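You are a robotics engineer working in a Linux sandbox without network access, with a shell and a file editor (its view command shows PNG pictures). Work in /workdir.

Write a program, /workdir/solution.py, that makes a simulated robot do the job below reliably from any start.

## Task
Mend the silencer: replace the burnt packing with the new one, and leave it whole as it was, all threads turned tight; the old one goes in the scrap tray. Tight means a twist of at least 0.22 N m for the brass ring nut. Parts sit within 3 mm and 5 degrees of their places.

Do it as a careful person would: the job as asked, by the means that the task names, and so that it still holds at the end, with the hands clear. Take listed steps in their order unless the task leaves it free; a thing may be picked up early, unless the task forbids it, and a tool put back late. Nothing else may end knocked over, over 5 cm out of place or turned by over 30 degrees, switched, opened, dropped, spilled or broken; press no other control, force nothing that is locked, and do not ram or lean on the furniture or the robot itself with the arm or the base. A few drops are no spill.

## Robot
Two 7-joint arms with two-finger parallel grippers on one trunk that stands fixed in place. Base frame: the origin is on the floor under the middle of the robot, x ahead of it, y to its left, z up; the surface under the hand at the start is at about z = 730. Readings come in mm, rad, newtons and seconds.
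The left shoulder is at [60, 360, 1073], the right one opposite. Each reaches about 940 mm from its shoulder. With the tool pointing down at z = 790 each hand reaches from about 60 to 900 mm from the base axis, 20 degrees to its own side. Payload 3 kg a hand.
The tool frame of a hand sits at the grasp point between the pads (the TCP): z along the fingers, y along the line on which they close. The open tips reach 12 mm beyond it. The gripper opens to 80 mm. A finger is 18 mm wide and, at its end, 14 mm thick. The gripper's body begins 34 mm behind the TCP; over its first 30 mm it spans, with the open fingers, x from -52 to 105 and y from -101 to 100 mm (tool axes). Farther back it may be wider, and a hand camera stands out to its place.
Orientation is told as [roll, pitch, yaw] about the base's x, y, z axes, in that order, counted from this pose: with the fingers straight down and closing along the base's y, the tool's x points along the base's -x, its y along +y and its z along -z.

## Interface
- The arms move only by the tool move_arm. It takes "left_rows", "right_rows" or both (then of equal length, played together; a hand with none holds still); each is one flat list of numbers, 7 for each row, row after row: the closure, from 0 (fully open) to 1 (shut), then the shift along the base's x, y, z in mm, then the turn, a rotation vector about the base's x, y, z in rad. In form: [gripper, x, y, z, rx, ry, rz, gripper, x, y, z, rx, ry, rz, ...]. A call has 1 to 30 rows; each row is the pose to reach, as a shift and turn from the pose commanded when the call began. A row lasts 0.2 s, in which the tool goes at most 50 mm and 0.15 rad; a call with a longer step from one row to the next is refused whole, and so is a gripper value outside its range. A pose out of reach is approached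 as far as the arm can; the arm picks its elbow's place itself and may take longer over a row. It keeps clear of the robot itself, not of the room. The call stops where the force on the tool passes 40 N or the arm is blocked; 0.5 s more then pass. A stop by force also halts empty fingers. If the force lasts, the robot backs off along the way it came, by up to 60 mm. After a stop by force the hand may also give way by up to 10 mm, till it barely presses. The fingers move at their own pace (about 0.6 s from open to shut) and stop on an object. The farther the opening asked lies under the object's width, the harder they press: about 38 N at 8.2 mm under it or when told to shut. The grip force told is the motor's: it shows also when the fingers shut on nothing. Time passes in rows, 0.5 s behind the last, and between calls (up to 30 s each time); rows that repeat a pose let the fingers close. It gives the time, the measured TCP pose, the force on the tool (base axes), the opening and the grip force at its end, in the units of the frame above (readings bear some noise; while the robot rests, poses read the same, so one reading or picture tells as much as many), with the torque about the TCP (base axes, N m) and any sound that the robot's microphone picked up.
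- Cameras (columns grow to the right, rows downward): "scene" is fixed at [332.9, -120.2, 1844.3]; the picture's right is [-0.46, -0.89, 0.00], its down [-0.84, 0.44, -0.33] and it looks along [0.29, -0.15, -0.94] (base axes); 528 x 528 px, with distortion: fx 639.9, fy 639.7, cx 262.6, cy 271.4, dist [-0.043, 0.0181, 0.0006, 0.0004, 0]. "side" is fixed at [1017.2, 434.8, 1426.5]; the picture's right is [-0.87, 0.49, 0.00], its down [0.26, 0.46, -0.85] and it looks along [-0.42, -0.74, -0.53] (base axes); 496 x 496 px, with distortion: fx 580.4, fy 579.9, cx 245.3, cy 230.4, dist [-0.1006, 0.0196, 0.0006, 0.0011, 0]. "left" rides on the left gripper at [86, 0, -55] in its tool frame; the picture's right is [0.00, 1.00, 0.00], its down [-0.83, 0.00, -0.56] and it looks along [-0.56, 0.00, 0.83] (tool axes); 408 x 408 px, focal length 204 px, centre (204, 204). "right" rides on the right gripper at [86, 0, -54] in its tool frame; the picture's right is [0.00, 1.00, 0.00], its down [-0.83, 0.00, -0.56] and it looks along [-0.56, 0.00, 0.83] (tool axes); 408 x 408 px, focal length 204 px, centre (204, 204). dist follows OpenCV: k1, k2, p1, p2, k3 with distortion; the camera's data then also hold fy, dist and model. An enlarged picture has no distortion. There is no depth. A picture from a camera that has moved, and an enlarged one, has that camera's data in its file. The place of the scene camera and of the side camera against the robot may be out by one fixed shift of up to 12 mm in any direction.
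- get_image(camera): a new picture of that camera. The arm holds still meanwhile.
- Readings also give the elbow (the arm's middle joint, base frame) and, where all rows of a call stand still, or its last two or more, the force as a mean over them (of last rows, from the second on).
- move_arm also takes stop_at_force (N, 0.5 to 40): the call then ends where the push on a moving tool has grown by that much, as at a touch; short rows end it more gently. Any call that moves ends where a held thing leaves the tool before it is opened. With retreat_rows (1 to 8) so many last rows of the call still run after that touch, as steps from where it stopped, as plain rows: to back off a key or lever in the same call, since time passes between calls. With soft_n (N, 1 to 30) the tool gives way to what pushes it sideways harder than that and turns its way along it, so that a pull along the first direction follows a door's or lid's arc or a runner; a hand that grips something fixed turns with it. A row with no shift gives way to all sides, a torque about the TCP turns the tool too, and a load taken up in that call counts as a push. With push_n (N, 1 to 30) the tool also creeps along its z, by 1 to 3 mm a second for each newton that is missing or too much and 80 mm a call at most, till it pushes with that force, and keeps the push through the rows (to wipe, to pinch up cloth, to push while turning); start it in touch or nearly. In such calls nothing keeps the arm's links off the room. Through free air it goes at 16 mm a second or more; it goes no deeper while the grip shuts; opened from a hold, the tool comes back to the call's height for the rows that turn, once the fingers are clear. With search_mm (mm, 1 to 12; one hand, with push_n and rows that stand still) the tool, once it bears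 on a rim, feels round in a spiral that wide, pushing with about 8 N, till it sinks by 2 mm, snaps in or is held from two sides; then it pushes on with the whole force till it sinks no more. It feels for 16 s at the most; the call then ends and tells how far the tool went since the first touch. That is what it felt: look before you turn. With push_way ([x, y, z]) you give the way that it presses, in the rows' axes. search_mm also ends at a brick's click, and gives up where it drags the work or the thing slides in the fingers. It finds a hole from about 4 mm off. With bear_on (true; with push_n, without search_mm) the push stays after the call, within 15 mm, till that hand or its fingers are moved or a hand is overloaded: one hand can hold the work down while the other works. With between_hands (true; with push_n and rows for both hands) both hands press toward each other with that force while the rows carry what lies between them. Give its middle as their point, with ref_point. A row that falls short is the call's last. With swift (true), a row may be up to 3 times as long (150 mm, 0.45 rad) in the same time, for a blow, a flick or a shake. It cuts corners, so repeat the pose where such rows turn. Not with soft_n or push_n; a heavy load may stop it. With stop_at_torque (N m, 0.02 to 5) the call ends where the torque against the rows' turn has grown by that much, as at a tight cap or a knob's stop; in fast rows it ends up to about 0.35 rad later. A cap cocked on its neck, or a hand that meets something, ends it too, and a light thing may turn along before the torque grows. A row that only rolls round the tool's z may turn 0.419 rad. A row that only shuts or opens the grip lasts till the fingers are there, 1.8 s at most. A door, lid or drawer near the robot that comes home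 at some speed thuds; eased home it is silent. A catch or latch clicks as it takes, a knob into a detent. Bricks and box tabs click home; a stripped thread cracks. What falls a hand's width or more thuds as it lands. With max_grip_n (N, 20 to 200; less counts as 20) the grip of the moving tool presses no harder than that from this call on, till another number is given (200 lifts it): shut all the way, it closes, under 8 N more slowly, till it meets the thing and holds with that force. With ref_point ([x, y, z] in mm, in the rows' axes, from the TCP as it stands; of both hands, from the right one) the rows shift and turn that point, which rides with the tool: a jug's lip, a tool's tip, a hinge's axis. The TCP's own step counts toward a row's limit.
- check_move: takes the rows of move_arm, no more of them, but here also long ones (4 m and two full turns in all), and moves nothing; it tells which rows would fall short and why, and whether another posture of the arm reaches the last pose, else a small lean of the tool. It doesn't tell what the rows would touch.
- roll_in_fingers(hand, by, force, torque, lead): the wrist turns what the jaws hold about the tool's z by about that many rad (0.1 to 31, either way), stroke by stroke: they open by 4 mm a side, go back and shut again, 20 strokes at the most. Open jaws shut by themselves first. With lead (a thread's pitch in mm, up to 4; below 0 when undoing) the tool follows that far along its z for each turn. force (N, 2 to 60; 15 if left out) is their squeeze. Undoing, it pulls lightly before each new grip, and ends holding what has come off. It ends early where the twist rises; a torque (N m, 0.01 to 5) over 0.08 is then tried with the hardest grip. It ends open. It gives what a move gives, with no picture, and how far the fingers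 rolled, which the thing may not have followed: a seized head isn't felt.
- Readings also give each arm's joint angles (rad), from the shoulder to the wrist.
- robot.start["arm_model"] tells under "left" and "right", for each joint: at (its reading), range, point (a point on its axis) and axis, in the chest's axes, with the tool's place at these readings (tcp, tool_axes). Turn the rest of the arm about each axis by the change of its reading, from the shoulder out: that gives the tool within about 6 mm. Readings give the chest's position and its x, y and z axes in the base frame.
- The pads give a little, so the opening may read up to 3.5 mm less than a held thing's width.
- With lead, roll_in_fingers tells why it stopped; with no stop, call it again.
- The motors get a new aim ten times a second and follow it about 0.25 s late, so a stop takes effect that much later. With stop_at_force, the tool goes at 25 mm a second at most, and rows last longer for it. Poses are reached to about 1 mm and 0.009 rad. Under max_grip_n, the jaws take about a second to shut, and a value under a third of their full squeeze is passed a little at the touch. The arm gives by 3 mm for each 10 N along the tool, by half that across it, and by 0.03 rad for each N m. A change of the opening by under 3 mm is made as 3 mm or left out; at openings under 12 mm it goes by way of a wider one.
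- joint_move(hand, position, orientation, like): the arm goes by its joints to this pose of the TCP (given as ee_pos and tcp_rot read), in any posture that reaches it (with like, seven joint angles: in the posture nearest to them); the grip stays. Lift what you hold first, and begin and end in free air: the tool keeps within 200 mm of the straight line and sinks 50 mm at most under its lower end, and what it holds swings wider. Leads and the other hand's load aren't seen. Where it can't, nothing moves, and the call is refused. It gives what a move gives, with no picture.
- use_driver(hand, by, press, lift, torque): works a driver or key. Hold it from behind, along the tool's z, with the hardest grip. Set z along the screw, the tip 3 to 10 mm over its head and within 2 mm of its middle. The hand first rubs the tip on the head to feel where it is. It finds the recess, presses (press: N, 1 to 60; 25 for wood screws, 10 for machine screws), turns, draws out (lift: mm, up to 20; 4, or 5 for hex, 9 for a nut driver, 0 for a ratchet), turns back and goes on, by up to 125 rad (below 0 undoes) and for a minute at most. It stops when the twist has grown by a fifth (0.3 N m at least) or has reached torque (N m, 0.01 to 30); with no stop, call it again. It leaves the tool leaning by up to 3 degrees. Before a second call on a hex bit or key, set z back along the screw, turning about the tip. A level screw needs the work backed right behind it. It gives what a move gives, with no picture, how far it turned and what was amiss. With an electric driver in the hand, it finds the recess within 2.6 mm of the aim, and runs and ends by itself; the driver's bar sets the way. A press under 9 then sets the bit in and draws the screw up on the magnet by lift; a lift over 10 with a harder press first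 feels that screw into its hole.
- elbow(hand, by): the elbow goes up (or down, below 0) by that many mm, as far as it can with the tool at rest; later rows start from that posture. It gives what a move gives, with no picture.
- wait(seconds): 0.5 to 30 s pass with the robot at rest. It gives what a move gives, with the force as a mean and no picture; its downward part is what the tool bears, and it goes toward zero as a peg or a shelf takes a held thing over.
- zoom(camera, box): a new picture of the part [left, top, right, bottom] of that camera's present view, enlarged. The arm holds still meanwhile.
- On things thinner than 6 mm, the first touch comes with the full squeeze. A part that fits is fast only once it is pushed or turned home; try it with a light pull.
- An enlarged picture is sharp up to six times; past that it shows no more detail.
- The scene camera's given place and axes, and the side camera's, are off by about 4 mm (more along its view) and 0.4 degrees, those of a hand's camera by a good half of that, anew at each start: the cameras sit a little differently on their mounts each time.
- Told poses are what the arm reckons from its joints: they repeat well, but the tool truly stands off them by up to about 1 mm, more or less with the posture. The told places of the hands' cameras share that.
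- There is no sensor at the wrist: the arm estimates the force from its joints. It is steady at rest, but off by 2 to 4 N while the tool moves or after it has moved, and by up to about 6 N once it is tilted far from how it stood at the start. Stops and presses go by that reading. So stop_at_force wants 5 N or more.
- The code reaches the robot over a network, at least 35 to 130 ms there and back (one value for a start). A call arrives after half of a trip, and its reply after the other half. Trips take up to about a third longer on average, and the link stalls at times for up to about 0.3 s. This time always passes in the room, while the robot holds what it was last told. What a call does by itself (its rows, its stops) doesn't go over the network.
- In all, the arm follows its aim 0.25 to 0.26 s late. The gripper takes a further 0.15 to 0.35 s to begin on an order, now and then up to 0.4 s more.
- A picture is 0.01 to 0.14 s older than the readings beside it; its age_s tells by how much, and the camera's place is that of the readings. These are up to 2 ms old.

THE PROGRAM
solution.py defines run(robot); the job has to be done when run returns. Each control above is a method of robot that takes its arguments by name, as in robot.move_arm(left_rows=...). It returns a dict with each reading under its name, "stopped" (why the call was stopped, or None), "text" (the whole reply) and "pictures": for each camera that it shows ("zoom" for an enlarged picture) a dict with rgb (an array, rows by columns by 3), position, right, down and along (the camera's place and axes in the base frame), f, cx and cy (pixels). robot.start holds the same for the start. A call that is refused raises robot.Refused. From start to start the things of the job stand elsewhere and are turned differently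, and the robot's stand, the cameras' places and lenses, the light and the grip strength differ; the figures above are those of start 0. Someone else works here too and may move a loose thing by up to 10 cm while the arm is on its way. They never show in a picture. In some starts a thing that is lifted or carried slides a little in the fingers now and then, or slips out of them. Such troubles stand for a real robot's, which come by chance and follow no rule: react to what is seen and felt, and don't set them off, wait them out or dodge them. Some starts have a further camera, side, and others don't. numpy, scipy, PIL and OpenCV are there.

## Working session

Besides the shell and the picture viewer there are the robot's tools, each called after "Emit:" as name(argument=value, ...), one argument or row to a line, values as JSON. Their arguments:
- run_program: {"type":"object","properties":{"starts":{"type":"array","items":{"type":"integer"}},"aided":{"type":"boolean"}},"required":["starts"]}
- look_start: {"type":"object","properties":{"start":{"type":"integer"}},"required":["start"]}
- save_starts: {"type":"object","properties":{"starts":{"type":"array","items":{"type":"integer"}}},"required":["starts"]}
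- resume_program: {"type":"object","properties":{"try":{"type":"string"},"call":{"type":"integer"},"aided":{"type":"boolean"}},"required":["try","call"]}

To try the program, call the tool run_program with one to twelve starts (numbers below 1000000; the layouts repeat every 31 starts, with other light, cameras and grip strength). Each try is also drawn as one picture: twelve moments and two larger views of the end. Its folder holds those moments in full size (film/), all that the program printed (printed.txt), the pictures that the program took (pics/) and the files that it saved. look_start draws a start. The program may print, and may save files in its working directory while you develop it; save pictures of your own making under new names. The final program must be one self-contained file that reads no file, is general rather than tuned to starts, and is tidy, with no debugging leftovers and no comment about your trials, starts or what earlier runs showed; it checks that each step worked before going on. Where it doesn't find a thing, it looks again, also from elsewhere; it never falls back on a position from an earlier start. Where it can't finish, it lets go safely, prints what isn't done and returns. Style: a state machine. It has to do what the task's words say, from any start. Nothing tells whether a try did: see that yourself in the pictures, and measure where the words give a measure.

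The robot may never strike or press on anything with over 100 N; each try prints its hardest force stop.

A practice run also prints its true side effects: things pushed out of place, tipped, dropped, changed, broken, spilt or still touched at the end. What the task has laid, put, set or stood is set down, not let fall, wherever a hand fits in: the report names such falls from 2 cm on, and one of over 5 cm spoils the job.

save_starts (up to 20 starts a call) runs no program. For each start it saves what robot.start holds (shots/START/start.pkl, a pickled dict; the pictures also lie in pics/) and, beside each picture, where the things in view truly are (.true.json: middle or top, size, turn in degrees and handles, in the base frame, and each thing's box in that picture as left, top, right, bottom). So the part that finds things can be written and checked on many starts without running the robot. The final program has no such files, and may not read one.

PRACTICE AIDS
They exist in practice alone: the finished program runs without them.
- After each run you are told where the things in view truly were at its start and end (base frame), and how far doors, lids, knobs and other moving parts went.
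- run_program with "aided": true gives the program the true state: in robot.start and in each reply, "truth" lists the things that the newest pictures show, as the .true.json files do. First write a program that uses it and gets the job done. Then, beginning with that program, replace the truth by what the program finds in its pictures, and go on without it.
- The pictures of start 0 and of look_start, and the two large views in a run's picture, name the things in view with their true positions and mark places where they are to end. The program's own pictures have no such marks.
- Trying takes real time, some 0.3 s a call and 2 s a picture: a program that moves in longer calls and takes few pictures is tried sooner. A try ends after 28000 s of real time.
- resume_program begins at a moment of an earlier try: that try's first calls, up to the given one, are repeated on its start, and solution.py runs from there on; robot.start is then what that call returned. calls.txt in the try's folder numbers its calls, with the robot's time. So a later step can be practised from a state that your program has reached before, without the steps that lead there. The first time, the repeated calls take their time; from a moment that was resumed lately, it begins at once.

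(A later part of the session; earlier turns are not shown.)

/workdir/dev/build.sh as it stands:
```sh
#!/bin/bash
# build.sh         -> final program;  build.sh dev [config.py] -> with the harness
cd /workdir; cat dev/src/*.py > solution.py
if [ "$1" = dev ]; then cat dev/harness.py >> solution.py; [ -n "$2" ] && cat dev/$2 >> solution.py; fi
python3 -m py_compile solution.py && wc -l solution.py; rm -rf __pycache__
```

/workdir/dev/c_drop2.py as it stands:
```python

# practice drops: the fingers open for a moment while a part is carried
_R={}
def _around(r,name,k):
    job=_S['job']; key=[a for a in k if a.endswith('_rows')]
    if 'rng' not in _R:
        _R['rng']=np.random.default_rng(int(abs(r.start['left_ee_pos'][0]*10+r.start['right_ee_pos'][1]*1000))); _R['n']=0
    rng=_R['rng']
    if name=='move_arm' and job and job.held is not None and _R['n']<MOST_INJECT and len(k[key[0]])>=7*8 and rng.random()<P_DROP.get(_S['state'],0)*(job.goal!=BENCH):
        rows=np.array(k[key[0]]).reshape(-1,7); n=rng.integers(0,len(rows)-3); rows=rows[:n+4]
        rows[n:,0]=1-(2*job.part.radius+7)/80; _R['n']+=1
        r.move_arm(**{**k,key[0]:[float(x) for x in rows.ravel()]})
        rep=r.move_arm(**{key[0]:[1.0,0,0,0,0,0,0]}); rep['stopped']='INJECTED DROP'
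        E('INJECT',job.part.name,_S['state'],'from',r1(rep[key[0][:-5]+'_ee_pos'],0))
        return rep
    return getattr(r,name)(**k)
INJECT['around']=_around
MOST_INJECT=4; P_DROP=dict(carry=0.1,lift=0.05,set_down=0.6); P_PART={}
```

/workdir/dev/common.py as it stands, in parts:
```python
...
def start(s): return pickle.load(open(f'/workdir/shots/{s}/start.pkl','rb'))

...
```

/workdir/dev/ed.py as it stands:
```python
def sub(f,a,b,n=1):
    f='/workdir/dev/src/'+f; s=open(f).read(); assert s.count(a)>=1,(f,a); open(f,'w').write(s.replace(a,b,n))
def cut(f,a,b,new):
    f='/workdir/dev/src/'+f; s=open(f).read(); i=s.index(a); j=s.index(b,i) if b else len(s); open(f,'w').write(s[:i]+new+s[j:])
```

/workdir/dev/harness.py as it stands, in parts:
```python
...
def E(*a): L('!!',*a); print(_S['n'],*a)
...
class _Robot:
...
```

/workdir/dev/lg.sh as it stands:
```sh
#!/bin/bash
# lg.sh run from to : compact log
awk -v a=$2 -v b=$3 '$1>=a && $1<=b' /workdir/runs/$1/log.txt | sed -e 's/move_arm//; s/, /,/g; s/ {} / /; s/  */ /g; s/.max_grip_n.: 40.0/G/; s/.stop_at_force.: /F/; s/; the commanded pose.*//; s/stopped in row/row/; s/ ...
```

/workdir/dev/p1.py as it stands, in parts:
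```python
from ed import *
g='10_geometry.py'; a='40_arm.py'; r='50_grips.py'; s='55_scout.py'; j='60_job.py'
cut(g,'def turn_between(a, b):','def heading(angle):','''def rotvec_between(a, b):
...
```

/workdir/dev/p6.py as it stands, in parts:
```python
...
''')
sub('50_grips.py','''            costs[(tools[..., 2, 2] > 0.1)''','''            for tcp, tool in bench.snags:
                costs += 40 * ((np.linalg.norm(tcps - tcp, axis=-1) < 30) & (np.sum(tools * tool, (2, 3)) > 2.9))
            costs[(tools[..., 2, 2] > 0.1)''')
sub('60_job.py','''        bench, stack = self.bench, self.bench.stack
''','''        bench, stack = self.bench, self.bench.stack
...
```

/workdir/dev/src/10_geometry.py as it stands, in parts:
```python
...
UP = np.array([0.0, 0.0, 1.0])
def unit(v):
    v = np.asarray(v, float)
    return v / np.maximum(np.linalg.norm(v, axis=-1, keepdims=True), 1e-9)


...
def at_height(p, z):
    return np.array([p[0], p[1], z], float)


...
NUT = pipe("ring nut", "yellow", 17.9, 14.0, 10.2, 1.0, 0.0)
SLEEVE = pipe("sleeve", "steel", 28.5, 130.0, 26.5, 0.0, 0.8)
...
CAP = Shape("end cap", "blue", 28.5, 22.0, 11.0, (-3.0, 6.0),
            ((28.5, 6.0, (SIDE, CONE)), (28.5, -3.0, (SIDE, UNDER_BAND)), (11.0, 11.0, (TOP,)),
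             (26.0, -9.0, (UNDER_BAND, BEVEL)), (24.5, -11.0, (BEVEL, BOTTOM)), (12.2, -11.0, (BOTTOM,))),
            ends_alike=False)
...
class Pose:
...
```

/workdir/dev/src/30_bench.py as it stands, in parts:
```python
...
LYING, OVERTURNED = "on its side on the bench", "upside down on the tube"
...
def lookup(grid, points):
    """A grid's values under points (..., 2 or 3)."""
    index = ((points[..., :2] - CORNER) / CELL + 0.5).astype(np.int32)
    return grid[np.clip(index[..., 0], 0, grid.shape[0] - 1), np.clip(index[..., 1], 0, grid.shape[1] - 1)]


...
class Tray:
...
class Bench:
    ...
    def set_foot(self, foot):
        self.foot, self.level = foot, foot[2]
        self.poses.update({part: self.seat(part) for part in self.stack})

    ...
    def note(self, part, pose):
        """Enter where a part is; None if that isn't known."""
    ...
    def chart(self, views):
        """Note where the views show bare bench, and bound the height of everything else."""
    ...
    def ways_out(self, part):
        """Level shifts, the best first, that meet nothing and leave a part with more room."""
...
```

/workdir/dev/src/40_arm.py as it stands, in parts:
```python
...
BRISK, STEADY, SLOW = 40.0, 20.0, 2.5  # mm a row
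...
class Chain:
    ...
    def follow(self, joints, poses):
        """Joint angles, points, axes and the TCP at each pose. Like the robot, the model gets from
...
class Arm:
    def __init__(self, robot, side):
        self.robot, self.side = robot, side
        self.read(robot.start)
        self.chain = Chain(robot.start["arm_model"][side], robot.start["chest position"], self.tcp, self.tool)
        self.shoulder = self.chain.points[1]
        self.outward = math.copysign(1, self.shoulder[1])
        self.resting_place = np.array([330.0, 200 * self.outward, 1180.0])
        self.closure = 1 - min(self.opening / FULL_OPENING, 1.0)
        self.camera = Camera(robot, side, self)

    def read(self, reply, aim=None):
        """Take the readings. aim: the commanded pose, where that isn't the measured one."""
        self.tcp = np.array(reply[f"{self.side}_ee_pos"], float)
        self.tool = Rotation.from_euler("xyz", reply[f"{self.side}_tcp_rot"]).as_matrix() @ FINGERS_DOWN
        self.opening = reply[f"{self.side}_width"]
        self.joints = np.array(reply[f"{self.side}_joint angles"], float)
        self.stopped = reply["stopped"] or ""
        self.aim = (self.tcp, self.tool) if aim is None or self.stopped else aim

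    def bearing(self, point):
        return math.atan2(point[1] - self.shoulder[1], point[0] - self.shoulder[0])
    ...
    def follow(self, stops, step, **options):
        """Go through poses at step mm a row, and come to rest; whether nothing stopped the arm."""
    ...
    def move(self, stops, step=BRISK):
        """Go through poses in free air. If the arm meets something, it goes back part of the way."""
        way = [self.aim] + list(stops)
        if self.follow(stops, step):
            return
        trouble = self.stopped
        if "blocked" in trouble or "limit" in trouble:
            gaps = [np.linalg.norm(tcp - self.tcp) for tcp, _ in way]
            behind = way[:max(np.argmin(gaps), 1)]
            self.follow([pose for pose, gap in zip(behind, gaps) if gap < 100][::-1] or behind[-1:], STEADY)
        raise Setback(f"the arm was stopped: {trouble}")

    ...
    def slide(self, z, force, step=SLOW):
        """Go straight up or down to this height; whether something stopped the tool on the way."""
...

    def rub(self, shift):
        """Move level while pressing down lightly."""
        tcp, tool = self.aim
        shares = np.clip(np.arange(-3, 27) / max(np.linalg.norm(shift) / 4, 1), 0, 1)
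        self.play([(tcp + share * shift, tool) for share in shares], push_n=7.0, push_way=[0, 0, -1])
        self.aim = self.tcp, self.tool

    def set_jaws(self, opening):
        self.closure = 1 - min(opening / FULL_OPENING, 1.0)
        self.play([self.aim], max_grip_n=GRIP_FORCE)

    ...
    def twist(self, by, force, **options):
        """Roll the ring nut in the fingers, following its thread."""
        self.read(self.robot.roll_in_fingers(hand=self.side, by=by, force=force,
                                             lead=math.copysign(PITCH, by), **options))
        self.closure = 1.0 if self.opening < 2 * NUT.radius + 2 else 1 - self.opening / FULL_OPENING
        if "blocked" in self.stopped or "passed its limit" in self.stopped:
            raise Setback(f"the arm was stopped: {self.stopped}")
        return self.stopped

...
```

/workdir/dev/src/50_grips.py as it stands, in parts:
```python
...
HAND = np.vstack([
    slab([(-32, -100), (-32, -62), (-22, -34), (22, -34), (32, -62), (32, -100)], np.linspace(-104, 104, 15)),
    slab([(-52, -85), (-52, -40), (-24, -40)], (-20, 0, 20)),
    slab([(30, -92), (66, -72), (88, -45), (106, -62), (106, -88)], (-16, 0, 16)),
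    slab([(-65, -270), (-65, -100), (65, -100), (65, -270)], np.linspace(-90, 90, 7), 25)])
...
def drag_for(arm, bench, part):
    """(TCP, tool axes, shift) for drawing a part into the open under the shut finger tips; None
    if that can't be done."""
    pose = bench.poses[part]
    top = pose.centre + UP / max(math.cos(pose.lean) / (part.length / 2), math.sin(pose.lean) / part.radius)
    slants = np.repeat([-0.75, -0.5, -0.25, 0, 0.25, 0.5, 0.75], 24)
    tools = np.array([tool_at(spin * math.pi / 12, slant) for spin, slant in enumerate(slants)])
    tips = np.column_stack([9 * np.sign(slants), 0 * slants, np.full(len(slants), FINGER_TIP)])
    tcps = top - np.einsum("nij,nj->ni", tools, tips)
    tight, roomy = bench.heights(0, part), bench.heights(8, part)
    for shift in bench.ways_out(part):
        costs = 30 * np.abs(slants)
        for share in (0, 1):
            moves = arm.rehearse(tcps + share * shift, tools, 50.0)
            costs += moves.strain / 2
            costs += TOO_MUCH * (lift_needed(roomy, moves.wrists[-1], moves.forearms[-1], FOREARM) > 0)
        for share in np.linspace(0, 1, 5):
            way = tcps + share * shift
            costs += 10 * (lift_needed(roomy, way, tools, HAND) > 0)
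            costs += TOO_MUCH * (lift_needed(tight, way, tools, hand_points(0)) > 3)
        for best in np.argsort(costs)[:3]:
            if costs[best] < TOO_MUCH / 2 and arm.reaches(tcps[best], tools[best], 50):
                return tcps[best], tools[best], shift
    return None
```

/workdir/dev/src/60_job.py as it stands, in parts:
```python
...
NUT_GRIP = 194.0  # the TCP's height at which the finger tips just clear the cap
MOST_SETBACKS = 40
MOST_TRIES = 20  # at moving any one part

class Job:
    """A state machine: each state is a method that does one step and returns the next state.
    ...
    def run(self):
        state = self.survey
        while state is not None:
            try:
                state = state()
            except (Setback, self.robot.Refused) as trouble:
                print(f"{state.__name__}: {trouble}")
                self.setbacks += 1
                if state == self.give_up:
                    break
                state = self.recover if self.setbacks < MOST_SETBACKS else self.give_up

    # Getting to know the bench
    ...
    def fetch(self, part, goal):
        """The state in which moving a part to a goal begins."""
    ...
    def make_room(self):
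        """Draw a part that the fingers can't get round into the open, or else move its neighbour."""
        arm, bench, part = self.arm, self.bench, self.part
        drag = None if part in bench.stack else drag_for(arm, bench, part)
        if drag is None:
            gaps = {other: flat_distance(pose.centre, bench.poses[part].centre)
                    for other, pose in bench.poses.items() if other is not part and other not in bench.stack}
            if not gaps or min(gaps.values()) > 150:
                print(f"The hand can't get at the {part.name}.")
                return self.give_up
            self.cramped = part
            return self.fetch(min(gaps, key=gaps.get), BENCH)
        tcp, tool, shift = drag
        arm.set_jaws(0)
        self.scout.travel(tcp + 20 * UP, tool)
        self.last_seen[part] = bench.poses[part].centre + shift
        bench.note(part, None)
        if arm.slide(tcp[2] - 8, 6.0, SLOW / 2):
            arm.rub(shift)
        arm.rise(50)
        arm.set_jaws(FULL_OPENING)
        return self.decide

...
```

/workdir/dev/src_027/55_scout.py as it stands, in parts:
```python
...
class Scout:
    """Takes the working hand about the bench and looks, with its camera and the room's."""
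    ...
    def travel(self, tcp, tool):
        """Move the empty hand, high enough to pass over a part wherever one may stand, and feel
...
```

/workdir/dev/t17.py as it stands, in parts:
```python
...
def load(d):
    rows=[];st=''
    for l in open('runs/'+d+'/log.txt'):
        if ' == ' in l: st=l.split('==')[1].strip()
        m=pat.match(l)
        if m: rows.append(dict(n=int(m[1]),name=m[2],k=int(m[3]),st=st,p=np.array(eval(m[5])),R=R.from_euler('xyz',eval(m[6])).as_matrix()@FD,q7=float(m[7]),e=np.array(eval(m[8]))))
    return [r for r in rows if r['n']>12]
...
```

```bash
cd /workdir/dev; python3 - <<'E'
from ed import *
cut('40_arm.py','    def rub(self, shift):','    def set_jaws(','''    def drag(self, tcp, shift):
        """From over the end of a shift, feel the way to a thing's top and draw it along."""
        tool = self.aim[1]
        if not self.follow([(at_height(tcp, self.aim[0][2]), tool)], SLOW, stop_at_force=8.0):
            self.move([(self.tcp + 3 * unit(shift), tool)], SLOW)
        if self.slide(tcp[2] - 8, 6.0, SLOW / 2):
            pressing = self.tcp - 2.5 * UP
            self.follow([(pressing, tool), (pressing + shift, tool)], 1.5 * SLOW, stop_at_force=18.0)

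''')
sub('60_job.py','''        self.scout.travel(tcp + 20 * UP, tool)
''','''        self.scout.travel(tcp + shift + 20 * UP, tool)
''')
sub('60_job.py','''        if arm.slide(tcp[2] - 8, 6.0, SLOW / 2):
            arm.rub(shift)
''','''        arm.drag(tcp, shift)
''')
sub('50_grips.py','''    for shift in bench.ways_out(part):
        costs = 30 * np.abs(slants)
''','''    overhang = np.mean(lookup(bench.from_beyond, tcps[:, None] + HAND @ tools.transpose(0, 2, 1)) < 10, 1)
    for shift in bench.ways_out(part):
        costs = 30 * np.abs(slants) + 400 * overhang
''')
sub('40_arm.py','''        self.stopped = reply["stopped"] or ""
''','''        self.stopped = reply["stopped"] or ""
        self.bumped = "blocked" in self.stopped or "passed its limit" in self.stopped
        self.bumps += self.bumped
''')
sub('40_arm.py','''        self.robot, self.side = robot, side
        self.read(robot.start)
''','''        self.robot, self.side = robot, side
        self.bumps = 0  # how often it has met something unforeseen
        self.read(robot.start)
''')
sub('40_arm.py','''        if "blocked" in trouble or "limit" in trouble:
''','''        if self.bumped:
''')
sub('40_arm.py','''        if "blocked" in self.stopped or "passed its limit" in self.stopped:
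            raise''','''        if self.bumped:
            raise''')
sub('60_job.py','''MOST_SETBACKS = 40
''','''MOST_SETBACKS, MOST_BUMPS = 40, 5
''')
sub('60_job.py','''                state = self.recover if self.setbacks < MOST_SETBACKS else self.give_up
''','''                hopeless = self.setbacks >= MOST_SETBACKS or any(arm.bumps >= MOST_BUMPS for arm in self.arms)
                state = self.give_up if hopeless else self.recover
''')
E
grep -h -o "stopped in row [0-9]* ([a-z]* hand): [^;]*" ../runs/0[123]*/log.txt | sed 's/stopped in row [0-9]* ([a-z]* hand): //' | sort | uniq -c | sort -rn
cat > c_resume.py <<'E'

# practice: go on from a moment of an earlier try, with what was known then
def run(robot):
    RUN,START,STACK,POSES=#WHERE
    now=robot.start; r=_Robot(robot); r.start=pickle.load(open(f'/workdir/shots/{START}/start.pkl','rb')); job=Job(r); _S['job']=job
    P=pickle.load(open(f'/workdir/runs/{RUN}/shots.pkl','rb')); B=P['bench']; b=job.bench
    job.arm=job.arms[int(B['foot'][1]<0)]; a=job.arm; a.read(now); a.closure=1-min(a.opening/80,1)
    for cam in [a.camera]+job.room_cameras:
        v=[v for k,v in sorted(P['views'].items()) if k[1]==cam.name][-1]; cam.mount=v['mount']; cam.bench_tone=v['tone']
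    b.stack=list(STACK); b.set_foot(B['foot']); b.tray=Tray(*B['tray']); b.green=B['green']; b.known=B['known']
    for p,c in POSES.items(): b.note(p,Pose(np.array(c,float)))
    b.chart([]); job.scout=Scout(a,b,job.room_cameras); job.last_seen={NUT:a.tcp+(50,-50,0)}
    job.survey=job.decide
    try: job.run()
    except Exception: print(traceback.format_exc()[-1500:])
    print('t',_S['t'],'calls',_S['n'],'cpu',round(_time.process_time()),'setbacks',job.setbacks)
E
sed "s/#WHERE/'030_start28',28,MENDED[:3],{OLD:(666,-278,790)}/" c_resume.py > c_r1.py; cd ..; dev/build.sh dev c_r1.py; sed -n '455,470p' runs/030_start28/calls.txt
```

```text
    233 TOUCH
     95 the arm was blocked
     77 the arm was blocked (forearm on something outside)
     38 the force on the tool passed its limit at 40 N (the readings are from after the stop)
     22 the held thing left the tool
     20 the force on the tool passed its limit at 40 N (the readings are from after th
     15 the force on the tool changed [] []
      8 the force on the tool change [] []
      6 the arm was blocked (hand on something outside)
      4 the force on the tool changed  [] []
      4 it sank and bears again, or is held from two sides
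      2 the force on the tool passed its limit at 61 N (the readings are from after the stop) (hand on the other arm)
      2 the force on the tool passed its limit at 54 N (the readings are from after the stop) (hand on the other arm)
      2 the force on the tool passed its limit at 46 N (the readings are from after the stop) (hand on the other arm)
      2 the force on the tool passed [] []
      2 the force on the tool changed by as much as was asked
      1 the force on the tool passed its limit at 61 N (the readings are from after the 
      1 the force on the tool passed its limit at 54 N (the readings are from after the 
      1 the force on the tool passed its limit at 46 N (the readings are from after the
      1 the force on the tool passed  [] []
2030 solution.py
455 923.1 s zoom
456 923.3 s zoom
457 926.5 s move_arm
458 929.9 s move_arm
459 930.0 s get_image
460 930.2 s zoom
461 933.6 s move_arm
462 937.0 s move_arm
463 937.2 s zoom
464 942.3 s move_arm
465 945.7 s move_arm
466 945.8 s zoom
467 946.0 s get_image
468 949.1 s check_move
469 950.9 s move_arm
470 953.8 s move_arm
```

```bash
cd /workdir; for f in runs/0[123]*/log.txt; do n=$(grep -v '!!' $f | grep -c "was blocked\|passed its limit"); [ $n -gt 0 ] && echo $f $n; done; grep -v '!!' runs/02[5-9]*/log.txt | grep "was blocked\|passed its limit" | cut -c1-260
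```

```text
runs/014_start0/log.txt 6
runs/018_start1/log.txt 1
runs/020_start19/log.txt 3
runs/021_start18/log.txt 10
runs/021_start20/log.txt 27
runs/022_start21/log.txt 2
runs/024_start118/log.txt 25
runs/029_start24/log.txt 1
runs/030_start28/log.txt 17
runs/029_start24/log.txt:44 248s    roll_in_fingers 0 {'hand': 'right', 'by': -12.566370614359172, 'force': 45, 'lead': -1.5} [749.6, -293.0, 926.6] [0.002, 0.0, 2.283] F [-7.7, -0.9, 2.5] w 31.8 q7 -2.025 el [309.0, -386.0, 1283.0] the force on the tool passe
```

Emit:
resume_program(
  try="030_start28",
  call=467,
  aided=true,
)

```text
start 28: the program ran to its end; ended at 1279 s after 92 calls; force stops 1, the hardest at 40 N; side effects: sil burnt was dropped, not set down; burnt packing was let fall 8 cm into its place; picture: runs/031_start28/film.png
truly, at the start (base frame, mm): new packing middle [788.0, -124.0, 786.0], turned 38.0 degrees; silencer sleeve middle [760.0, -305.0, 832.0], turned -90.0 degrees; blue end cap middle [760.0, -305.0, 900.0], turned -90.0 degrees; brass ring nut middle [760.0, -305.0, 918.0], turned -90.0 degrees; scrap tray top [623.0, -261.0, 734.0], turned -107.0 degrees; large white bulb middle [580.0, 83.0, 757.0], turned -90.0 degrees; small orange bulb middle [580.0, 35.0, 754.0], turned -90.0 degrees; small orange bulb middle [580.0, -13.0, 754.0], turned -90.0 degrees; bulb rack middle [580.0, 35.0, 737.0], turned -90.0 degrees; wide red lens middle [695.0, -50.0, 757.0], turned -90.0 degrees; red reflector button middle [660.0, 43.0, 737.0], turned -90.0 degrees; round orange lens middle [605.0, 200.0, 754.0], turned -90.0 degrees; chrome reflector bowl middle [670.0, 115.0, 741.0], turned -90.0 degrees; round orange lens middle [705.0, 200.0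, 754.0], turned -90.0 degrees
truly, at the end (base frame, mm): new packing middle [760.0, -305.0, 831.0], turned 7.0 degrees; silencer sleeve middle [760.0, -305.0, 832.0], turned -105.0 degrees; blue end cap middle [760.0, -305.0, 900.0], turned -105.0 degrees; brass ring nut middle [760.0, -305.0, 918.0], turned -178.0 degrees; burnt packing middle [666.0, -278.0, 790.0], turned -87.0 degrees; scrap tray top [623.0, -261.0, 734.0], turned -107.0 degrees
13 make_room ring nut
36 make_room ring nut
44 MOVED brass ring nut [ 777. -738.  747.] [ 780. -719.  737.] tilt 0 make_room tcp [776.0, -736.0, 780.0]
The silencer is mended, its nut is tight, and the burnt packing is in the tray.
t 1278.9 calls 92 cpu 19 setbacks 0
```

```bash
cd /workdir; dev/lg.sh 031_start28 13 22 200; dev/lg.sh 031_start28 36 66 200 | grep -v " fit "; grep -c "passed its" runs/031_start28/log.txt
```

```text
13 975s == decide ring nut None
13 975s == reach ring nut tube
13 975s !! make_room ring nut
13 975s == make_room ring nut tube
15 980s 1 {G} [660.8,-599.6,836.7] [0.001,-0.002,-2.079] F [-0.2,-0.5,0.7] w 0.0 q7 1.478 el [312.0,-395.0,1277.0] 
16 983s 11 [774.8,-646.9,907.9] [0.004,-0.751,-1.572] F [-0.7,-0.9,0.3] w 0.0 q7 1.562 el [360.0,-341.0,1202.0] 
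17 988s 24 {F7.0} [775.4,-646.7,800.2] [0.005,-0.751,-1.572] F [-1.4,-2.3,-0.4] w 0.0 q7 1.649 el [380.0,-348.0,1139.0] 
18 995s 30 {F8.0} [774.9,-720.1,799.9] [0.004,-0.751,-1.572] F [-2.0,-3.0,-0.9] w 0.0 q7 1.557 el [382.0,-395.0,1117.0] 
19 997s 9 {F8.0} [775.3,-736.2,799.9] [0.005,-0.751,-1.572] F [-1.3,-1.8,-1.4] w 0.0 q7 1.536 el [381.0,-406.0,1110.0] 
20 998s 25 {F6.0} [774.8,-736.2,798.7] [0.004,-0.751,-1.572] F [-1.9,-1.5,-2.5] w 0.0 q7 1.538 el [381.0,-406.0,1110.0] row 4: TOUCH
21 1004s 27 {F18.0} [775.2,-646.0,797.0] [0.005,-0.751,-1.572] F [-1.7,-0.8,-2.1] w 0.0 q7 1.649 el [380.0,-347.0,1137.0] 
22 1007s 8 [774.8,-645.6,846.3] [0.005,-0.751,-1.572] F [-0.7,-1.2,-0.9] w 0.0 q7 1.609 el [372.0,-342.0,1168.0] 
36 1035s == decide ring nut tube
36 1035s == reach ring nut tube
36 1035s !! make_room ring nut
36 1035s == make_room ring nut tube
38 1040s 1 {G} [660.4,-599.3,836.6] [0.005,-0.002,-2.075] F [1.7,-1.0,-0.7] w 0.0 q7 1.471 el [313.0,-394.0,1277.0] 
39 1042s 11 [775.0,-646.5,907.5] [0.0,-0.754,-1.566] F [-0.3,-1.1,-2.0] w 0.0 q7 1.557 el [360.0,-339.0,1201.0] 
40 1048s 24 {F7.0} [775.4,-646.6,801.1] [0.002,-0.754,-1.566] F [0.0,-0.8,-0.5] w 0.0 q7 1.642 el [380.0,-346.0,1139.0] 
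41 1054s 30 {F8.0} [775.0,-720.0,800.5] [0.0,-0.754,-1.566] F [-2.0,-0.8,-1.8] w 0.0 q7 1.552 el [382.0,-393.0,1117.0] 
42 1057s 9 {F8.0} [775.5,-736.2,800.5] [0.002,-0.754,-1.566] F [-1.4,0.4,-2.2] w 0.0 q7 1.529 el [381.0,-405.0,1110.0] 
43 1062s 25 {F6.0} [775.7,-736.2,779.9] [0.0,-0.754,-1.566] F [-1.9,-1.9,-1.4] w 0.0 q7 1.546 el [382.0,-408.0,1095.0] row 21: TOUCH
44 1068s 27 {F18.0} [775.7,-645.7,776.8] [0.002,-0.754,-1.566] F [-0.1,-2.0,-0.2] w 0.0 q7 1.656 el [383.0,-348.0,1121.0] 
44 1068s !! MOVED brass ring nut [ 777. -738. 747.] [ 780. -719. 737.] tilt 0 make_room tcp [776.0,-736.0,780.0]
45 1070s 8 [775.5,-645.5,827.0] [0.002,-0.754,-1.566] F [-1.2,-0.6,-2.6] w 0.0 q7 1.616 el [376.0,-342.0,1155.0] 
46 1071s 1 {G} [775.5,-645.5,827.0] [0.002,-0.754,-1.566] F [-1.2,-0.6,-2.6] w 80.2 q7 1.616 el [376.0,-342.0,1155.0] 
46 1071s == decide ring nut tube
46 1071s == search ring nut tube
47 1075s 15 [704.7,-577.1,1080.7] [0.002,-0.005,-0.785] F [0.0,0.6,-1.3] w 80.2 q7 0.4 el [257.0,-404.0,1330.0] 
49 1078s 6 [670.8,-596.3,945.5] [0.003,-0.005,-0.857] F [1.5,0.2,-1.7] w 80.2 q7 0.394 el [268.0,-410.0,1320.0] 
50 1085s 29 {F7.0} [671.4,-596.5,814.0] [0.003,-0.005,-0.855] F [2.1,-0.5,-0.7] w 80.2 q7 0.354 el [316.0,-422.0,1266.0] 
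53 1085s == decide ring nut tube
53 1085s == reach ring nut tube
55 1087s 1 {G} [671.4,-596.5,814.1] [0.003,-0.005,-0.855] F [2.2,-0.4,-0.9] w 58.1 q7 0.354 el [316.0,-422.0,1266.0] 
56 1090s 11 [778.3,-720.0,895.6] [0.0,-0.499,-1.51] F [-0.6,-0.6,-2.0] w 58.1 q7 1.189 el [364.0,-412.0,1181.0] 
57 1095s 23 {F7.0} [778.5,-719.6,792.0] [0.0,-0.497,-1.508] F [-1.1,-2.0,-0.7] w 58.1 q7 1.243 el [377.0,-422.0,1120.0] 
58 1095s == grasp ring nut tube
59 1097s 3 [778.8,-718.9,792.0] [0.0,-0.497,-1.508] F [-0.9,-2.0,-0.2] w 58.1 q7 1.244 el [377.0,-422.0,1120.0] 
60 1101s 20 {F7.0} [778.3,-718.2,748.5] [0.0,-0.497,-1.51] F [1.4,-1.3,-2.0] w 58.1 q7 1.271 el [379.0,-428.0,1089.0] 
61 1103s 1 {G} [778.3,-718.2,748.5] [0.0,-0.499,-1.51] F [1.1,-1.1,-2.0] w 34.2 q7 1.271 el [379.0,-428.0,1089.0] 
61 1103s == lift ring nut tube
62 1106s 13 {F25.0} [778.7,-718.6,802.6] [0.0,-0.499,-1.51] F [0.1,-2.1,-3.8] w 34.2 q7 1.239 el [376.0,-420.0,1128.0] 
63 1106s == carry ring nut tube
65 1113s 28 [757.6,-302.9,964.2] [0.002,-0.504,0.08] F [2.8,-1.9,-1.3] w 34.2 q7 0.096 el [263.0,-357.0,1329.0] 
65 1113s == align ring nut tube
0
```

```bash
cd /workdir; cat > dev/c_drag.py <<'E'

# practice: each parked part is dragged once; the sleeve is laid on its side first
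_G=set(); _decide=Job.decide
def _d(self):
    b=self.bench
    if len(b.poses)==5:
        for p in (NUT,CAP,SLEEVE):
            if p not in b.stack and p not in _G:
                self.part=p
                if p is SLEEVE and b.poses[p].lean<0.5: return self.fetch(p,LYING)
                _G.add(p); E('DRAG',p.name,b.ways_out(p)[:1])
                if b.ways_out(p): return self.make_room
    return _decide(self)
_d.__name__='decide'; Job.decide=_d
E
dev/build.sh dev c_drag.py
```

```text
2028 solution.py
```

Emit:
run_program(
  starts=[4,13],
  aided=true,
)

```text
start 4: the program ran to its end; ended at 949 s after 358 calls; force stops 0; side effects: none; picture: runs/032_start4/film.png
truly, at the start (base frame, mm): new packing middle [659.0, 411.0, 786.0], turned -90.0 degrees; silencer sleeve middle [753.0, 322.0, 832.0], turned -45.0 degrees; blue end cap middle [753.0, 322.0, 900.0], turned -45.0 degrees; brass ring nut middle [753.0, 322.0, 918.0], turned -45.0 degrees; scrap tray top [576.0, 295.0, 734.0], turned -40.0 degrees; wide red lens middle [527.0, 456.0, 757.0], turned -45.0 degrees; large white bulb middle [351.0, 469.0, 757.0], turned -45.0 degrees; small orange bulb middle [385.0, 435.0, 754.0], turned -45.0 degrees; round orange lens middle [357.0, 640.0, 754.0], turned -45.0 degrees; red reflector button middle [436.0, 497.0, 737.0], turned -45.0 degrees; small orange bulb middle [419.0, 401.0, 754.0], turned -45.0 degrees; chrome reflector bowl middle [392.0, 555.0, 741.0], turned -45.0 degrees; round orange lens middle [286.0, 569.0, 754.0], turned -45.0 degrees; black lamp housing middle [509.0, 601.0, 744.0], turned -45.0 degrees; bulb rack middle [385.0, 435.0, 737.0], turned -45.0 degrees
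truly, at the end (base frame, mm): new packing middle [753.0, 322.0, 831.0], turned -83.0 degrees; silencer sleeve middle [753.0, 322.0, 832.0], turned -114.0 degrees; blue end cap middle [753.0, 322.0, 900.0], turned -51.0 degrees; brass ring nut middle [753.0, 322.0, 918.0], turned -64.0 degrees; burnt packing middle [573.0, 297.0, 790.0], turned -4.0 degrees; scrap tray top [572.0, 297.0, 734.0], turned -38.0 degrees; door middle [435.0, -506.0, 999.0], turned to 0.1 degrees (shut 0.0, open 100.0)
truly, parts that move: door turns from 0 (shut) to 100 (open) degrees: 0.1 at the start, 0.1 to 0.1 on the way, 0.1 at the end
43 carry ['heard: thud']
43 SLID brass ring nut [-0.0, -0.0, 6.0] [4.0, 65.0, 209.0] at [678. 282. 748.] tilt 129 carry
carry: the arm was stopped: stopped in row 6 (left hand): the held thing left the tool; the commanded pose is now the measured one
44 SLID brass ring nut [4.0, 65.0, 209.0] [1.0, 85.0, 220.0] at [658. 285. 737.] tilt 180 recover
69 DRAG ring nut [array([ 23.29371406, -86.93332437,   0.        ])]
69 make_room ring nut
77 MOVED brass ring nut [658. 285. 737.] [682. 202. 737.] tilt 180 make_room tcp [661.0, 289.0, 758.0]
102 DRAG end cap [array([ 47.63139721, -27.5       ,   0.        ])]
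102 make_room end cap
109 MOVED blue end cap [769. 146. 741.] [816. 120. 741.] tilt 0 make_room tcp [774.0, 144.0, 766.0]
155 DRAG sleeve [array([25.98076211, 15.        ,  0.        ])]
155 make_room sleeve
162 MOVED silencer sleeve [698. 102. 758.] [715. 114. 758.] tilt 90 make_room tcp [700.0, 102.0, 799.0]
lift: the end cap slipped out of the fingers
The silencer is mended, its nut is tight, and the burnt packing is in the tray.
t 948.5 calls 358 cpu 62 setbacks 2

start 13: the program ran to its end; ended at 854 s after 293 calls; force stops 0; side effects: none; picture: runs/032_start13/film.png
truly, at the start (base frame, mm): new packing middle [762.0, -181.0, 786.0], turned 140.0 degrees; silencer sleeve middle [760.0, -305.0, 832.0], turned -90.0 degrees; blue end cap middle [760.0, -305.0, 900.0], turned -90.0 degrees; brass ring nut middle [760.0, -305.0, 918.0], turned -90.0 degrees; scrap tray top [625.0, -249.0, 734.0], turned -85.0 degrees
truly, at the end (base frame, mm): new packing middle [760.0, -305.0, 831.0], turned 130.0 degrees; silencer sleeve middle [760.0, -305.0, 832.0], turned -116.0 degrees; blue end cap middle [760.0, -305.0, 900.0], turned -75.0 degrees; brass ring nut middle [760.0, -305.0, 918.0], turned -56.0 degrees; burnt packing middle [627.0, -247.0, 790.0], turned -68.0 degrees; scrap tray top [625.0, -249.0, 734.0], turned -85.0 degrees
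55 DRAG ring nut [array([-11.64685703, -43.46666218,   0.        ])]
55 make_room ring nut
62 MOVED brass ring nut [ 684. -444.  737.] [ 674. -487.  737.] tilt 0 make_room tcp [684.0, -442.0, 756.0]
87 DRAG end cap [array([-28.97777479,  -7.76457135,   0.        ])]
87 make_room end cap
94 MOVED blue end cap [ 624. -396.  741.] [ 598. -403.  741.] tilt 0 make_room tcp [624.0, -395.0, 765.0]
142 DRAG sleeve [array([57.95554958, 15.52914271,  0.        ])]
142 make_room sleeve
149 MOVED silencer sleeve [ 681. -622.  758.] [ 716. -602.  758.] tilt 90 make_room tcp [682.0, -620.0, 799.0]
150 MOVED silencer sleeve [ 716. -602.  758.] [ 726. -606.  759.] tilt 90 make_room tcp [741.0, -606.0, 797.0]
The silencer is mended, its nut is tight, and the burnt packing is in the tray.
t 854.4 calls 293 cpu 45 setbacks 0
```

```bash
cd /workdir; dev/build.sh dev c_drop2.py; tail -3 dev/c_drop2.py
```

```text
2032 solution.py
    return getattr(r,name)(**k)
INJECT['around']=_around
MOST_INJECT=4; P_DROP=dict(carry=0.1,lift=0.05,set_down=0.6); P_PART={}
```

Emit:
run_program(
  starts=[118,19,27],
  aided=true,
)

```text
start 118: the program ran to its end; ended at 1177 s after 480 calls; force stops 0; side effects: none; picture: runs/033_start118/film.png
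truly, at the start (base frame, mm): new packing middle [850.0, -122.0, 786.0], turned -41.0 degrees; silencer sleeve middle [760.0, -255.0, 832.0], turned -90.0 degrees; blue end cap middle [760.0, -255.0, 900.0], turned -90.0 degrees; brass ring nut middle [760.0, -255.0, 918.0], turned -90.0 degrees; scrap tray top [624.0, -153.0, 734.0], turned -87.0 degrees
truly, at the end (base frame, mm): new packing middle [761.0, -256.0, 831.0], turned 157.0 degrees; silencer sleeve middle [760.0, -255.0, 832.0], turned -90.0 degrees; blue end cap middle [760.0, -255.0, 900.0], turned -91.0 degrees; brass ring nut middle [760.0, -255.0, 918.0], turned -57.0 degrees; burnt packing middle [621.0, -155.0, 790.0], turned -60.0 degrees; scrap tray top [624.0, -153.0, 734.0], turned -87.0 degrees
104 INJECT burnt packing set_down from [622.0, -153.0, 860.0]
104 SLID burnt packing [-37.0, 0.0, 25.0] [-60.0, 4.0, 37.0] at [ 626. -158.  790.] tilt 0 set_down
set_down: the burnt packing slipped out of the fingers
129 INJECT new packing carry from [760.0, -255.0, 1057.0]
129 SLID new packing [26.0, -1.0, 47.0] [25.0, 87.0, 331.0] at [ 882. -147.  755.] tilt 90 carry
carry: the arm was stopped: INJECTED DROP
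150 make_room new packing
158 MOVED new packing [ 882. -147.  755.] [ 866. -151.  755.] tilt 90 make_room tcp [884.0, -146.0, 794.0]
194 INJECT new packing set_down from [782.0, -343.0, 801.0]
194 SLID new packing [40.0, 1.0, 4.0] [40.0, 1.0, 46.0] at [ 780. -383.  755.] tilt 90 set_down
set_down: the new packing slipped out of the fingers
331 INJECT new packing set_down from [783.0, -344.0, 792.0]
331 SLID new packing [40.0, 0.0, 5.0] [33.0, -3.0, 37.0] at [ 785. -377.  755.] tilt 90 set_down
set_down: the new packing slipped out of the fingers
The silencer is mended, its nut is tight, and the burnt packing is in the tray.
t 1177.3 calls 476 cpu 106 setbacks 4

start 19: the program ran to its end; ended at 766 s after 270 calls; force stops 0; side effects: none; picture: runs/033_start19/film.png
truly, at the start (base frame, mm): new packing middle [667.0, 426.0, 786.0], turned 131.0 degrees; silencer sleeve middle [753.0, 322.0, 832.0], turned -45.0 degrees; blue end cap middle [753.0, 322.0, 900.0], turned -45.0 degrees; brass ring nut middle [753.0, 322.0, 918.0], turned -45.0 degrees; scrap tray top [567.0, 304.0, 734.0], turned -43.0 degrees; wide red lens middle [527.0, 456.0, 757.0], turned -45.0 degrees; large white bulb middle [351.0, 469.0, 757.0], turned -45.0 degrees; small orange bulb middle [385.0, 435.0, 754.0], turned -45.0 degrees; small orange bulb middle [419.0, 401.0, 754.0], turned -45.0 degrees; red reflector button middle [436.0, 497.0, 737.0], turned -45.0 degrees
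truly, at the end (base frame, mm): new packing middle [753.0, 322.0, 831.0], turned 111.0 degrees; silencer sleeve middle [753.0, 322.0, 832.0], turned -52.0 degrees; blue end cap middle [752.0, 322.0, 900.0], turned -68.0 degrees; brass ring nut middle [753.0, 322.0, 918.0], turned 83.0 degrees; burnt packing middle [565.0, 303.0, 790.0], turned -32.0 degrees; scrap tray top [567.0, 304.0, 734.0], turned -43.0 degrees; door middle [435.0, -506.0, 999.0], turned to 0.1 degrees (shut 0.0, open 100.0)
truly, parts that move: door turns from 0 (shut) to 100 (open) degrees: 0.1 at the start, 0.1 to 0.1 on the way, 0.1 at the end
98 INJECT burnt packing set_down from [565.0, 303.0, 856.0]
98 SLID burnt packing [-37.0, -0.0, 25.0] [-54.0, -1.0, 38.0] at [565. 302. 790.] tilt 0 set_down
99 INJECT burnt packing set_down from [565.0, 303.0, 856.0]
set_down: the burnt packing doesn't go down to its place
115 INJECT burnt packing set_down from [564.0, 303.0, 886.0]
115 SLID burnt packing [-54.0, -0.0, 38.0] [-84.0, -1.0, 49.0] at [564. 292. 790.] tilt 0 set_down
set_down: the burnt packing slipped out of the fingers
139 INJECT new packing set_down from [753.0, 322.0, 976.0]
139 SLID new packing [-37.0, 1.0, 26.0] [-118.0, 0.0, 85.0] at [753. 321. 831.] tilt 0 set_down
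set_down: the new packing slipped out of the fingers
The silencer is mended, its nut is tight, and the burnt packing is in the tray.
t 765.6 calls 266 cpu 41 setbacks 3

start 27: the program ran to its end; ended at 272 s after 249 calls; force stops 0; side effects: none; picture: runs/033_start27/film.png
truly, at the start (base frame, mm): new packing middle [850.0, -319.0, 786.0], turned 9.0 degrees; silencer sleeve middle [760.0, -305.0, 832.0], turned -90.0 degrees; blue end cap middle [760.0, -305.0, 900.0], turned -90.0 degrees; brass ring nut middle [760.0, -305.0, 918.0], turned -90.0 degrees; scrap tray top [632.0, -184.0, 734.0], turned -100.0 degrees
truly, at the end (base frame, mm): new packing middle [850.0, -319.0, 786.0], turned 9.0 degrees; silencer sleeve middle [760.0, -305.0, 832.0], turned -90.0 degrees; blue end cap middle [760.0, -305.0, 900.0], turned -90.0 degrees; brass ring nut middle [760.0, -305.0, 918.0], turned -90.0 degrees; scrap tray top [632.0, -184.0, 734.0], turned -100.0 degrees
The new packing wasn't found.
Not done: the new packing isn't in the silencer.
Not done: the silencer isn't put together with the new packing.
Not done: the ring nut hasn't been turned tight.
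Not done: the burnt packing hasn't been set down in the tray.
t 271.7 calls 249 cpu 82 setbacks 0
```

```bash
cd /workdir; ls -d runs/*start27; dev/lg.sh 033_start27 0 62 170 | grep -v "^[0-9]* [0-9]*s [0-9]* \[" | head -70; cat dev/ov.py
```

```text
runs/010_start27
runs/033_start27
0 0s == survey None None
8 9s fit ring nut sup 0.93 n 227 [762.6,-306.6,727.9] lean 0.0 ERR [2.6,-1.6,-2.1] 0 tint 0.72
8 9s == calibrate None None
17 26s fit ring nut sup 0.92 n 1064 [761.3,-305.3,728.2] lean 0.0 ERR [1.3,-0.3,-1.8] 0 tint 0.94 mount [1.086,0.423,-0.1,0.0,0.0,-0.005]
18 29s 1 {G} [762.7,-306.9,963.8] [0.005,0.002,0.073] F [1.0,0.6,-1.1] w 0.0 q7 -0.007 el [302.0,-340.0,1291.0] 
20 33s 26 {F6.0} [761.3,-306.0,937.7] [0.005,0.004,0.073] F [1.2,0.9,-0.5] w 0.0 q7 -0.003 el [308.0,-340.0,1285.0] row 14: TOUCH
22 37s 1 {G} [761.2,-305.1,977.7] [0.005,0.004,0.073] F [1.5,1.0,-1.0] w 79.8 q7 -0.002 el [298.0,-340.0,1295.0] 
22 37s fit ring nut sup 0.92 n 1006 [761.3,-305.3,729.7] lean 0.0 ERR [1.3,-0.3,-0.3] 0 tint 0.94 mount [1.126,0.401,-1.609,0.001,-0.0,-0.007]
22 37s == map_bench None None
22 37s == decide None None
22 37s == search new packing None
24 41s fit new packing sup 0.53 n 243 [1120.4,-178.2,756.2] lean 90.4 ERR [270.4,140.8,-29.8] 0 tint 0.85
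24 41s fit new packing sup 0.58 n 296 [902.8,-88.1,759.8] lean 83.3 ERR [52.8,230.9,-26.2] 0 tint 0.75
24 41s fit new packing sup 0.50 n 373 [1130.6,-219.5,754.7] lean 88.2 ERR [280.6,99.5,-31.3] 0 tint 1.00
24 41s fit new packing sup 0.49 n 351 [918.0,-120.0,788.3] lean 7.1 ERR [68.0,199.0,2.3] 0 tint 0.80
24 41s fit new packing sup 0.44 n 300 [1123.9,-194.4,753.0] lean 89.2 ERR [273.9,124.6,-33.0] 0 tint 0.80
24 41s fit new packing sup 0.46 n 265 [894.5,-342.8,785.6] lean 3.0 ERR [44.5,-23.8,-0.4] 0 tint 1.00
26 49s 11 {F7.0} [723.5,-124.4,850.1] [0.002,0.002,0.192] F [1.3,0.6,0.0] w 79.8 q7 0.185 el [322.0,-278.0,1250.0] 
28 49s fit new packing sup 0.50 n 338 [907.7,-85.6,765.3] lean 91.6 ERR [57.7,233.4,-20.7] 0 tint 0.77
29 49s fit new packing sup 0.50 n 129 [917.7,-115.4,795.0] lean 0.4 ERR [67.7,203.6,9.0] 0 tint 0.56
29 49s fit new packing sup 0.49 n 129 [917.7,-115.4,795.1] lean 0.0 ERR [67.7,203.6,9.1] 0 tint 0.56
30 49s fit new packing sup 0.41 n 274 [893.0,-71.9,756.3] lean 82.0 ERR [43.0,247.1,-29.7] 0 tint 0.61
31 49s fit new packing sup 0.40 n 309 [876.8,-115.4,782.7] lean 44.8 ERR [26.8,203.6,-3.3] 0 tint 0.78
32 49s fit new packing sup 0.51 n 320 [906.6,-115.3,773.6] lean 58.8 ERR [56.6,203.7,-12.4] 0 tint 0.84
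33 49s fit new packing sup 0.28 n 337 [880.5,-69.4,782.7] lean 61.5 ERR [30.5,249.6,-3.3] 0 tint 0.65
36 54s fit new packing sup 0.35 n 353 [1128.2,-202.7,770.3] lean 71.8 ERR [278.2,116.3,-15.7] 0 tint 0.47
37 54s fit new packing sup 0.35 n 351 [1127.5,-221.3,766.2] lean 73.5 ERR [277.5,97.7,-19.8] 0 tint 0.55
38 54s fit new packing sup 0.21 n 160 [767.3,-305.5,837.4] lean 27.6 ERR [-82.7,13.5,51.4] 0 tint 0.46
41 57s fit new packing sup 0.39 n 273 [1126.2,-195.2,778.9] lean 1.9 ERR [276.2,123.8,-7.1] 0 tint 0.49
41 57s fit new packing sup 0.26 n 274 [1126.3,-195.3,778.9] lean 0.0 ERR [276.3,123.7,-7.1] 0 tint 0.50
42 57s fit new packing sup 0.32 n 318 [1106.3,-194.7,782.8] lean 1.6 ERR [256.3,124.3,-3.2] 0 tint 0.44
42 57s fit new packing sup 0.25 n 318 [1106.3,-194.4,782.7] lean 0.0 ERR [256.3,124.6,-3.3] 0 tint 0.45
43 57s fit new packing sup 0.40 n 213 [1123.6,-208.5,784.3] lean 3.2 ERR [273.6,110.5,-1.7] 0 tint 0.81
43 57s fit new packing sup 0.28 n 234 [1123.5,-208.9,784.1] lean 0.0 ERR [273.5,110.1,-1.9] 0 tint 0.82
44 57s fit new packing sup 0.52 n 171 [1130.2,-195.0,791.7] lean 9.0 ERR [280.2,124.0,5.7] 0 tint 0.67
45 57s fit new packing sup 0.23 n 226 [1123.9,-212.4,788.1] lean 42.8 ERR [273.9,106.6,2.1] 0 tint 0.62
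46 57s fit new packing sup 0.40 n 276 [1127.0,-195.1,784.5] lean 18.2 ERR [277.0,123.9,-1.5] 0 tint 0.65
49 62s fit new packing sup 0.34 n 335 [904.1,-116.5,785.0] lean 1.1 ERR [54.1,202.5,-1.0] 0 tint 0.71
49 62s fit new packing sup 0.31 n 333 [904.8,-116.6,785.0] lean 0.0 ERR [54.8,202.4,-1.0] 0 tint 0.75
50 62s fit new packing sup 0.37 n 294 [898.4,-86.7,758.6] lean 89.2 ERR [48.4,232.3,-27.4] 0 tint 0.60
51 62s fit new packing sup 0.32 n 333 [901.6,-86.1,786.9] lean 0.5 ERR [51.6,232.9,0.9] 0 tint 0.55
51 62s fit new packing sup 0.32 n 333 [901.6,-86.3,786.9] lean 0.0 ERR [51.6,232.7,0.9] 0 tint 0.55
52 62s fit new packing sup 0.52 n 337 [894.9,-118.1,784.8] lean 44.4 ERR [44.9,200.9,-1.2] 0 tint 0.90
53 62s fit new packing sup 0.33 n 351 [889.7,-104.6,789.2] lean 41.0 ERR [39.7,214.4,3.2] 0 tint 0.80
54 62s fit new packing sup 0.48 n 301 [905.5,-86.4,773.8] lean 89.6 ERR [55.5,232.6,-12.2] 0 tint 0.75
56 70s fit new packing sup 0.93 n 334 [850.7,-320.5,786.1] lean 0.2 ERR [0.7,-1.5,0.1] 0 tint 0.87
56 70s fit new packing sup 0.52 n 363 [1127.9,-122.0,756.4] lean 91.5 ERR [277.9,197.0,-29.6] 0 tint 0.94
56 70s fit new packing sup 0.64 n 296 [1116.9,-91.7,752.2] lean 91.7 ERR [266.9,227.3,-33.8] 0 tint 0.99
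56 70s fit new packing sup 0.91 n 336 [855.5,-322.4,781.2] lean 2.7 ERR [5.5,-3.4,-4.8] 0 tint 0.88
56 70s fit new packing sup 0.70 n 162 [846.4,-337.4,755.4] lean 89.0 ERR [-3.6,-18.4,-30.6] 0 tint 0.64
56 70s fit new packing sup 0.44 n 258 [845.0,-351.1,752.1] lean 90.1 ERR [-5.0,-32.1,-33.9] 0 tint 0.65
59 76s fit new packing sup 0.40 n 190 [767.8,-307.0,922.2] lean 2.2 ERR [-82.2,12.0,136.2] 0 tint 0.73
59 76s fit new packing sup 0.33 n 194 [766.8,-307.3,922.4] lean 0.0 ERR [-83.2,11.7,136.4] 0 tint 0.73
60 76s fit new packing sup 0.28 n 253 [889.1,-296.4,789.1] lean 33.4 ERR [39.1,22.6,3.1] 0 tint 0.60
61 76s fit new packing sup 0.33 n 209 [880.7,-305.9,787.8] lean 47.6 ERR [30.7,13.1,1.8] 0 tint 0.50
62 76s fit new packing sup 0.29 n 270 [868.3,-283.1,784.2] lean 29.8 ERR [18.3,35.9,-1.8] 0 tint 0.67
# ov.py run call[,call...] : overlays of the last fit at these calls
from common import *
SH={s.name:s for s in NAMES.values()}
def load(run):
    return pickle.load(open(glob.glob(f'/workdir/runs/{run}*/shots.pkl')[0],'rb'))
def view(D,call):
    k=[k for k in D['views'] if k[0]==call][-1]; d=D['views'][k]
    return View(d['pic'],d['hand'],d['mount'],d['tone'])
if __name__=='__main__':
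    ims=[]; a=sys.argv[1:]
    sz=int(a.pop(0)[1:]) if a[0][0]=='s' else 400
    for run,calls in zip(a[::2],a[1::2]):
        D=load(run)
        for c in calls.split(','):
            raw=c.endswith('r'); c=int(c.strip('r'))
            v=view(D,c); F=[f for f in D['fits'] if f['call']==c][-1:]
            im=overlay(v,[] if raw else [(SH[f['part']],Pose(f['found'][0]+f['h']*f['found'][1],f['found'][1]),f['posts']) for f in F])
            ims.append(label(im,f'{run} {c} '+' '.join('%.2f'%f['support'] for f in F),30,1))
    tiles(ims,min(len(ims),max(1,1600//sz)),sz)
```

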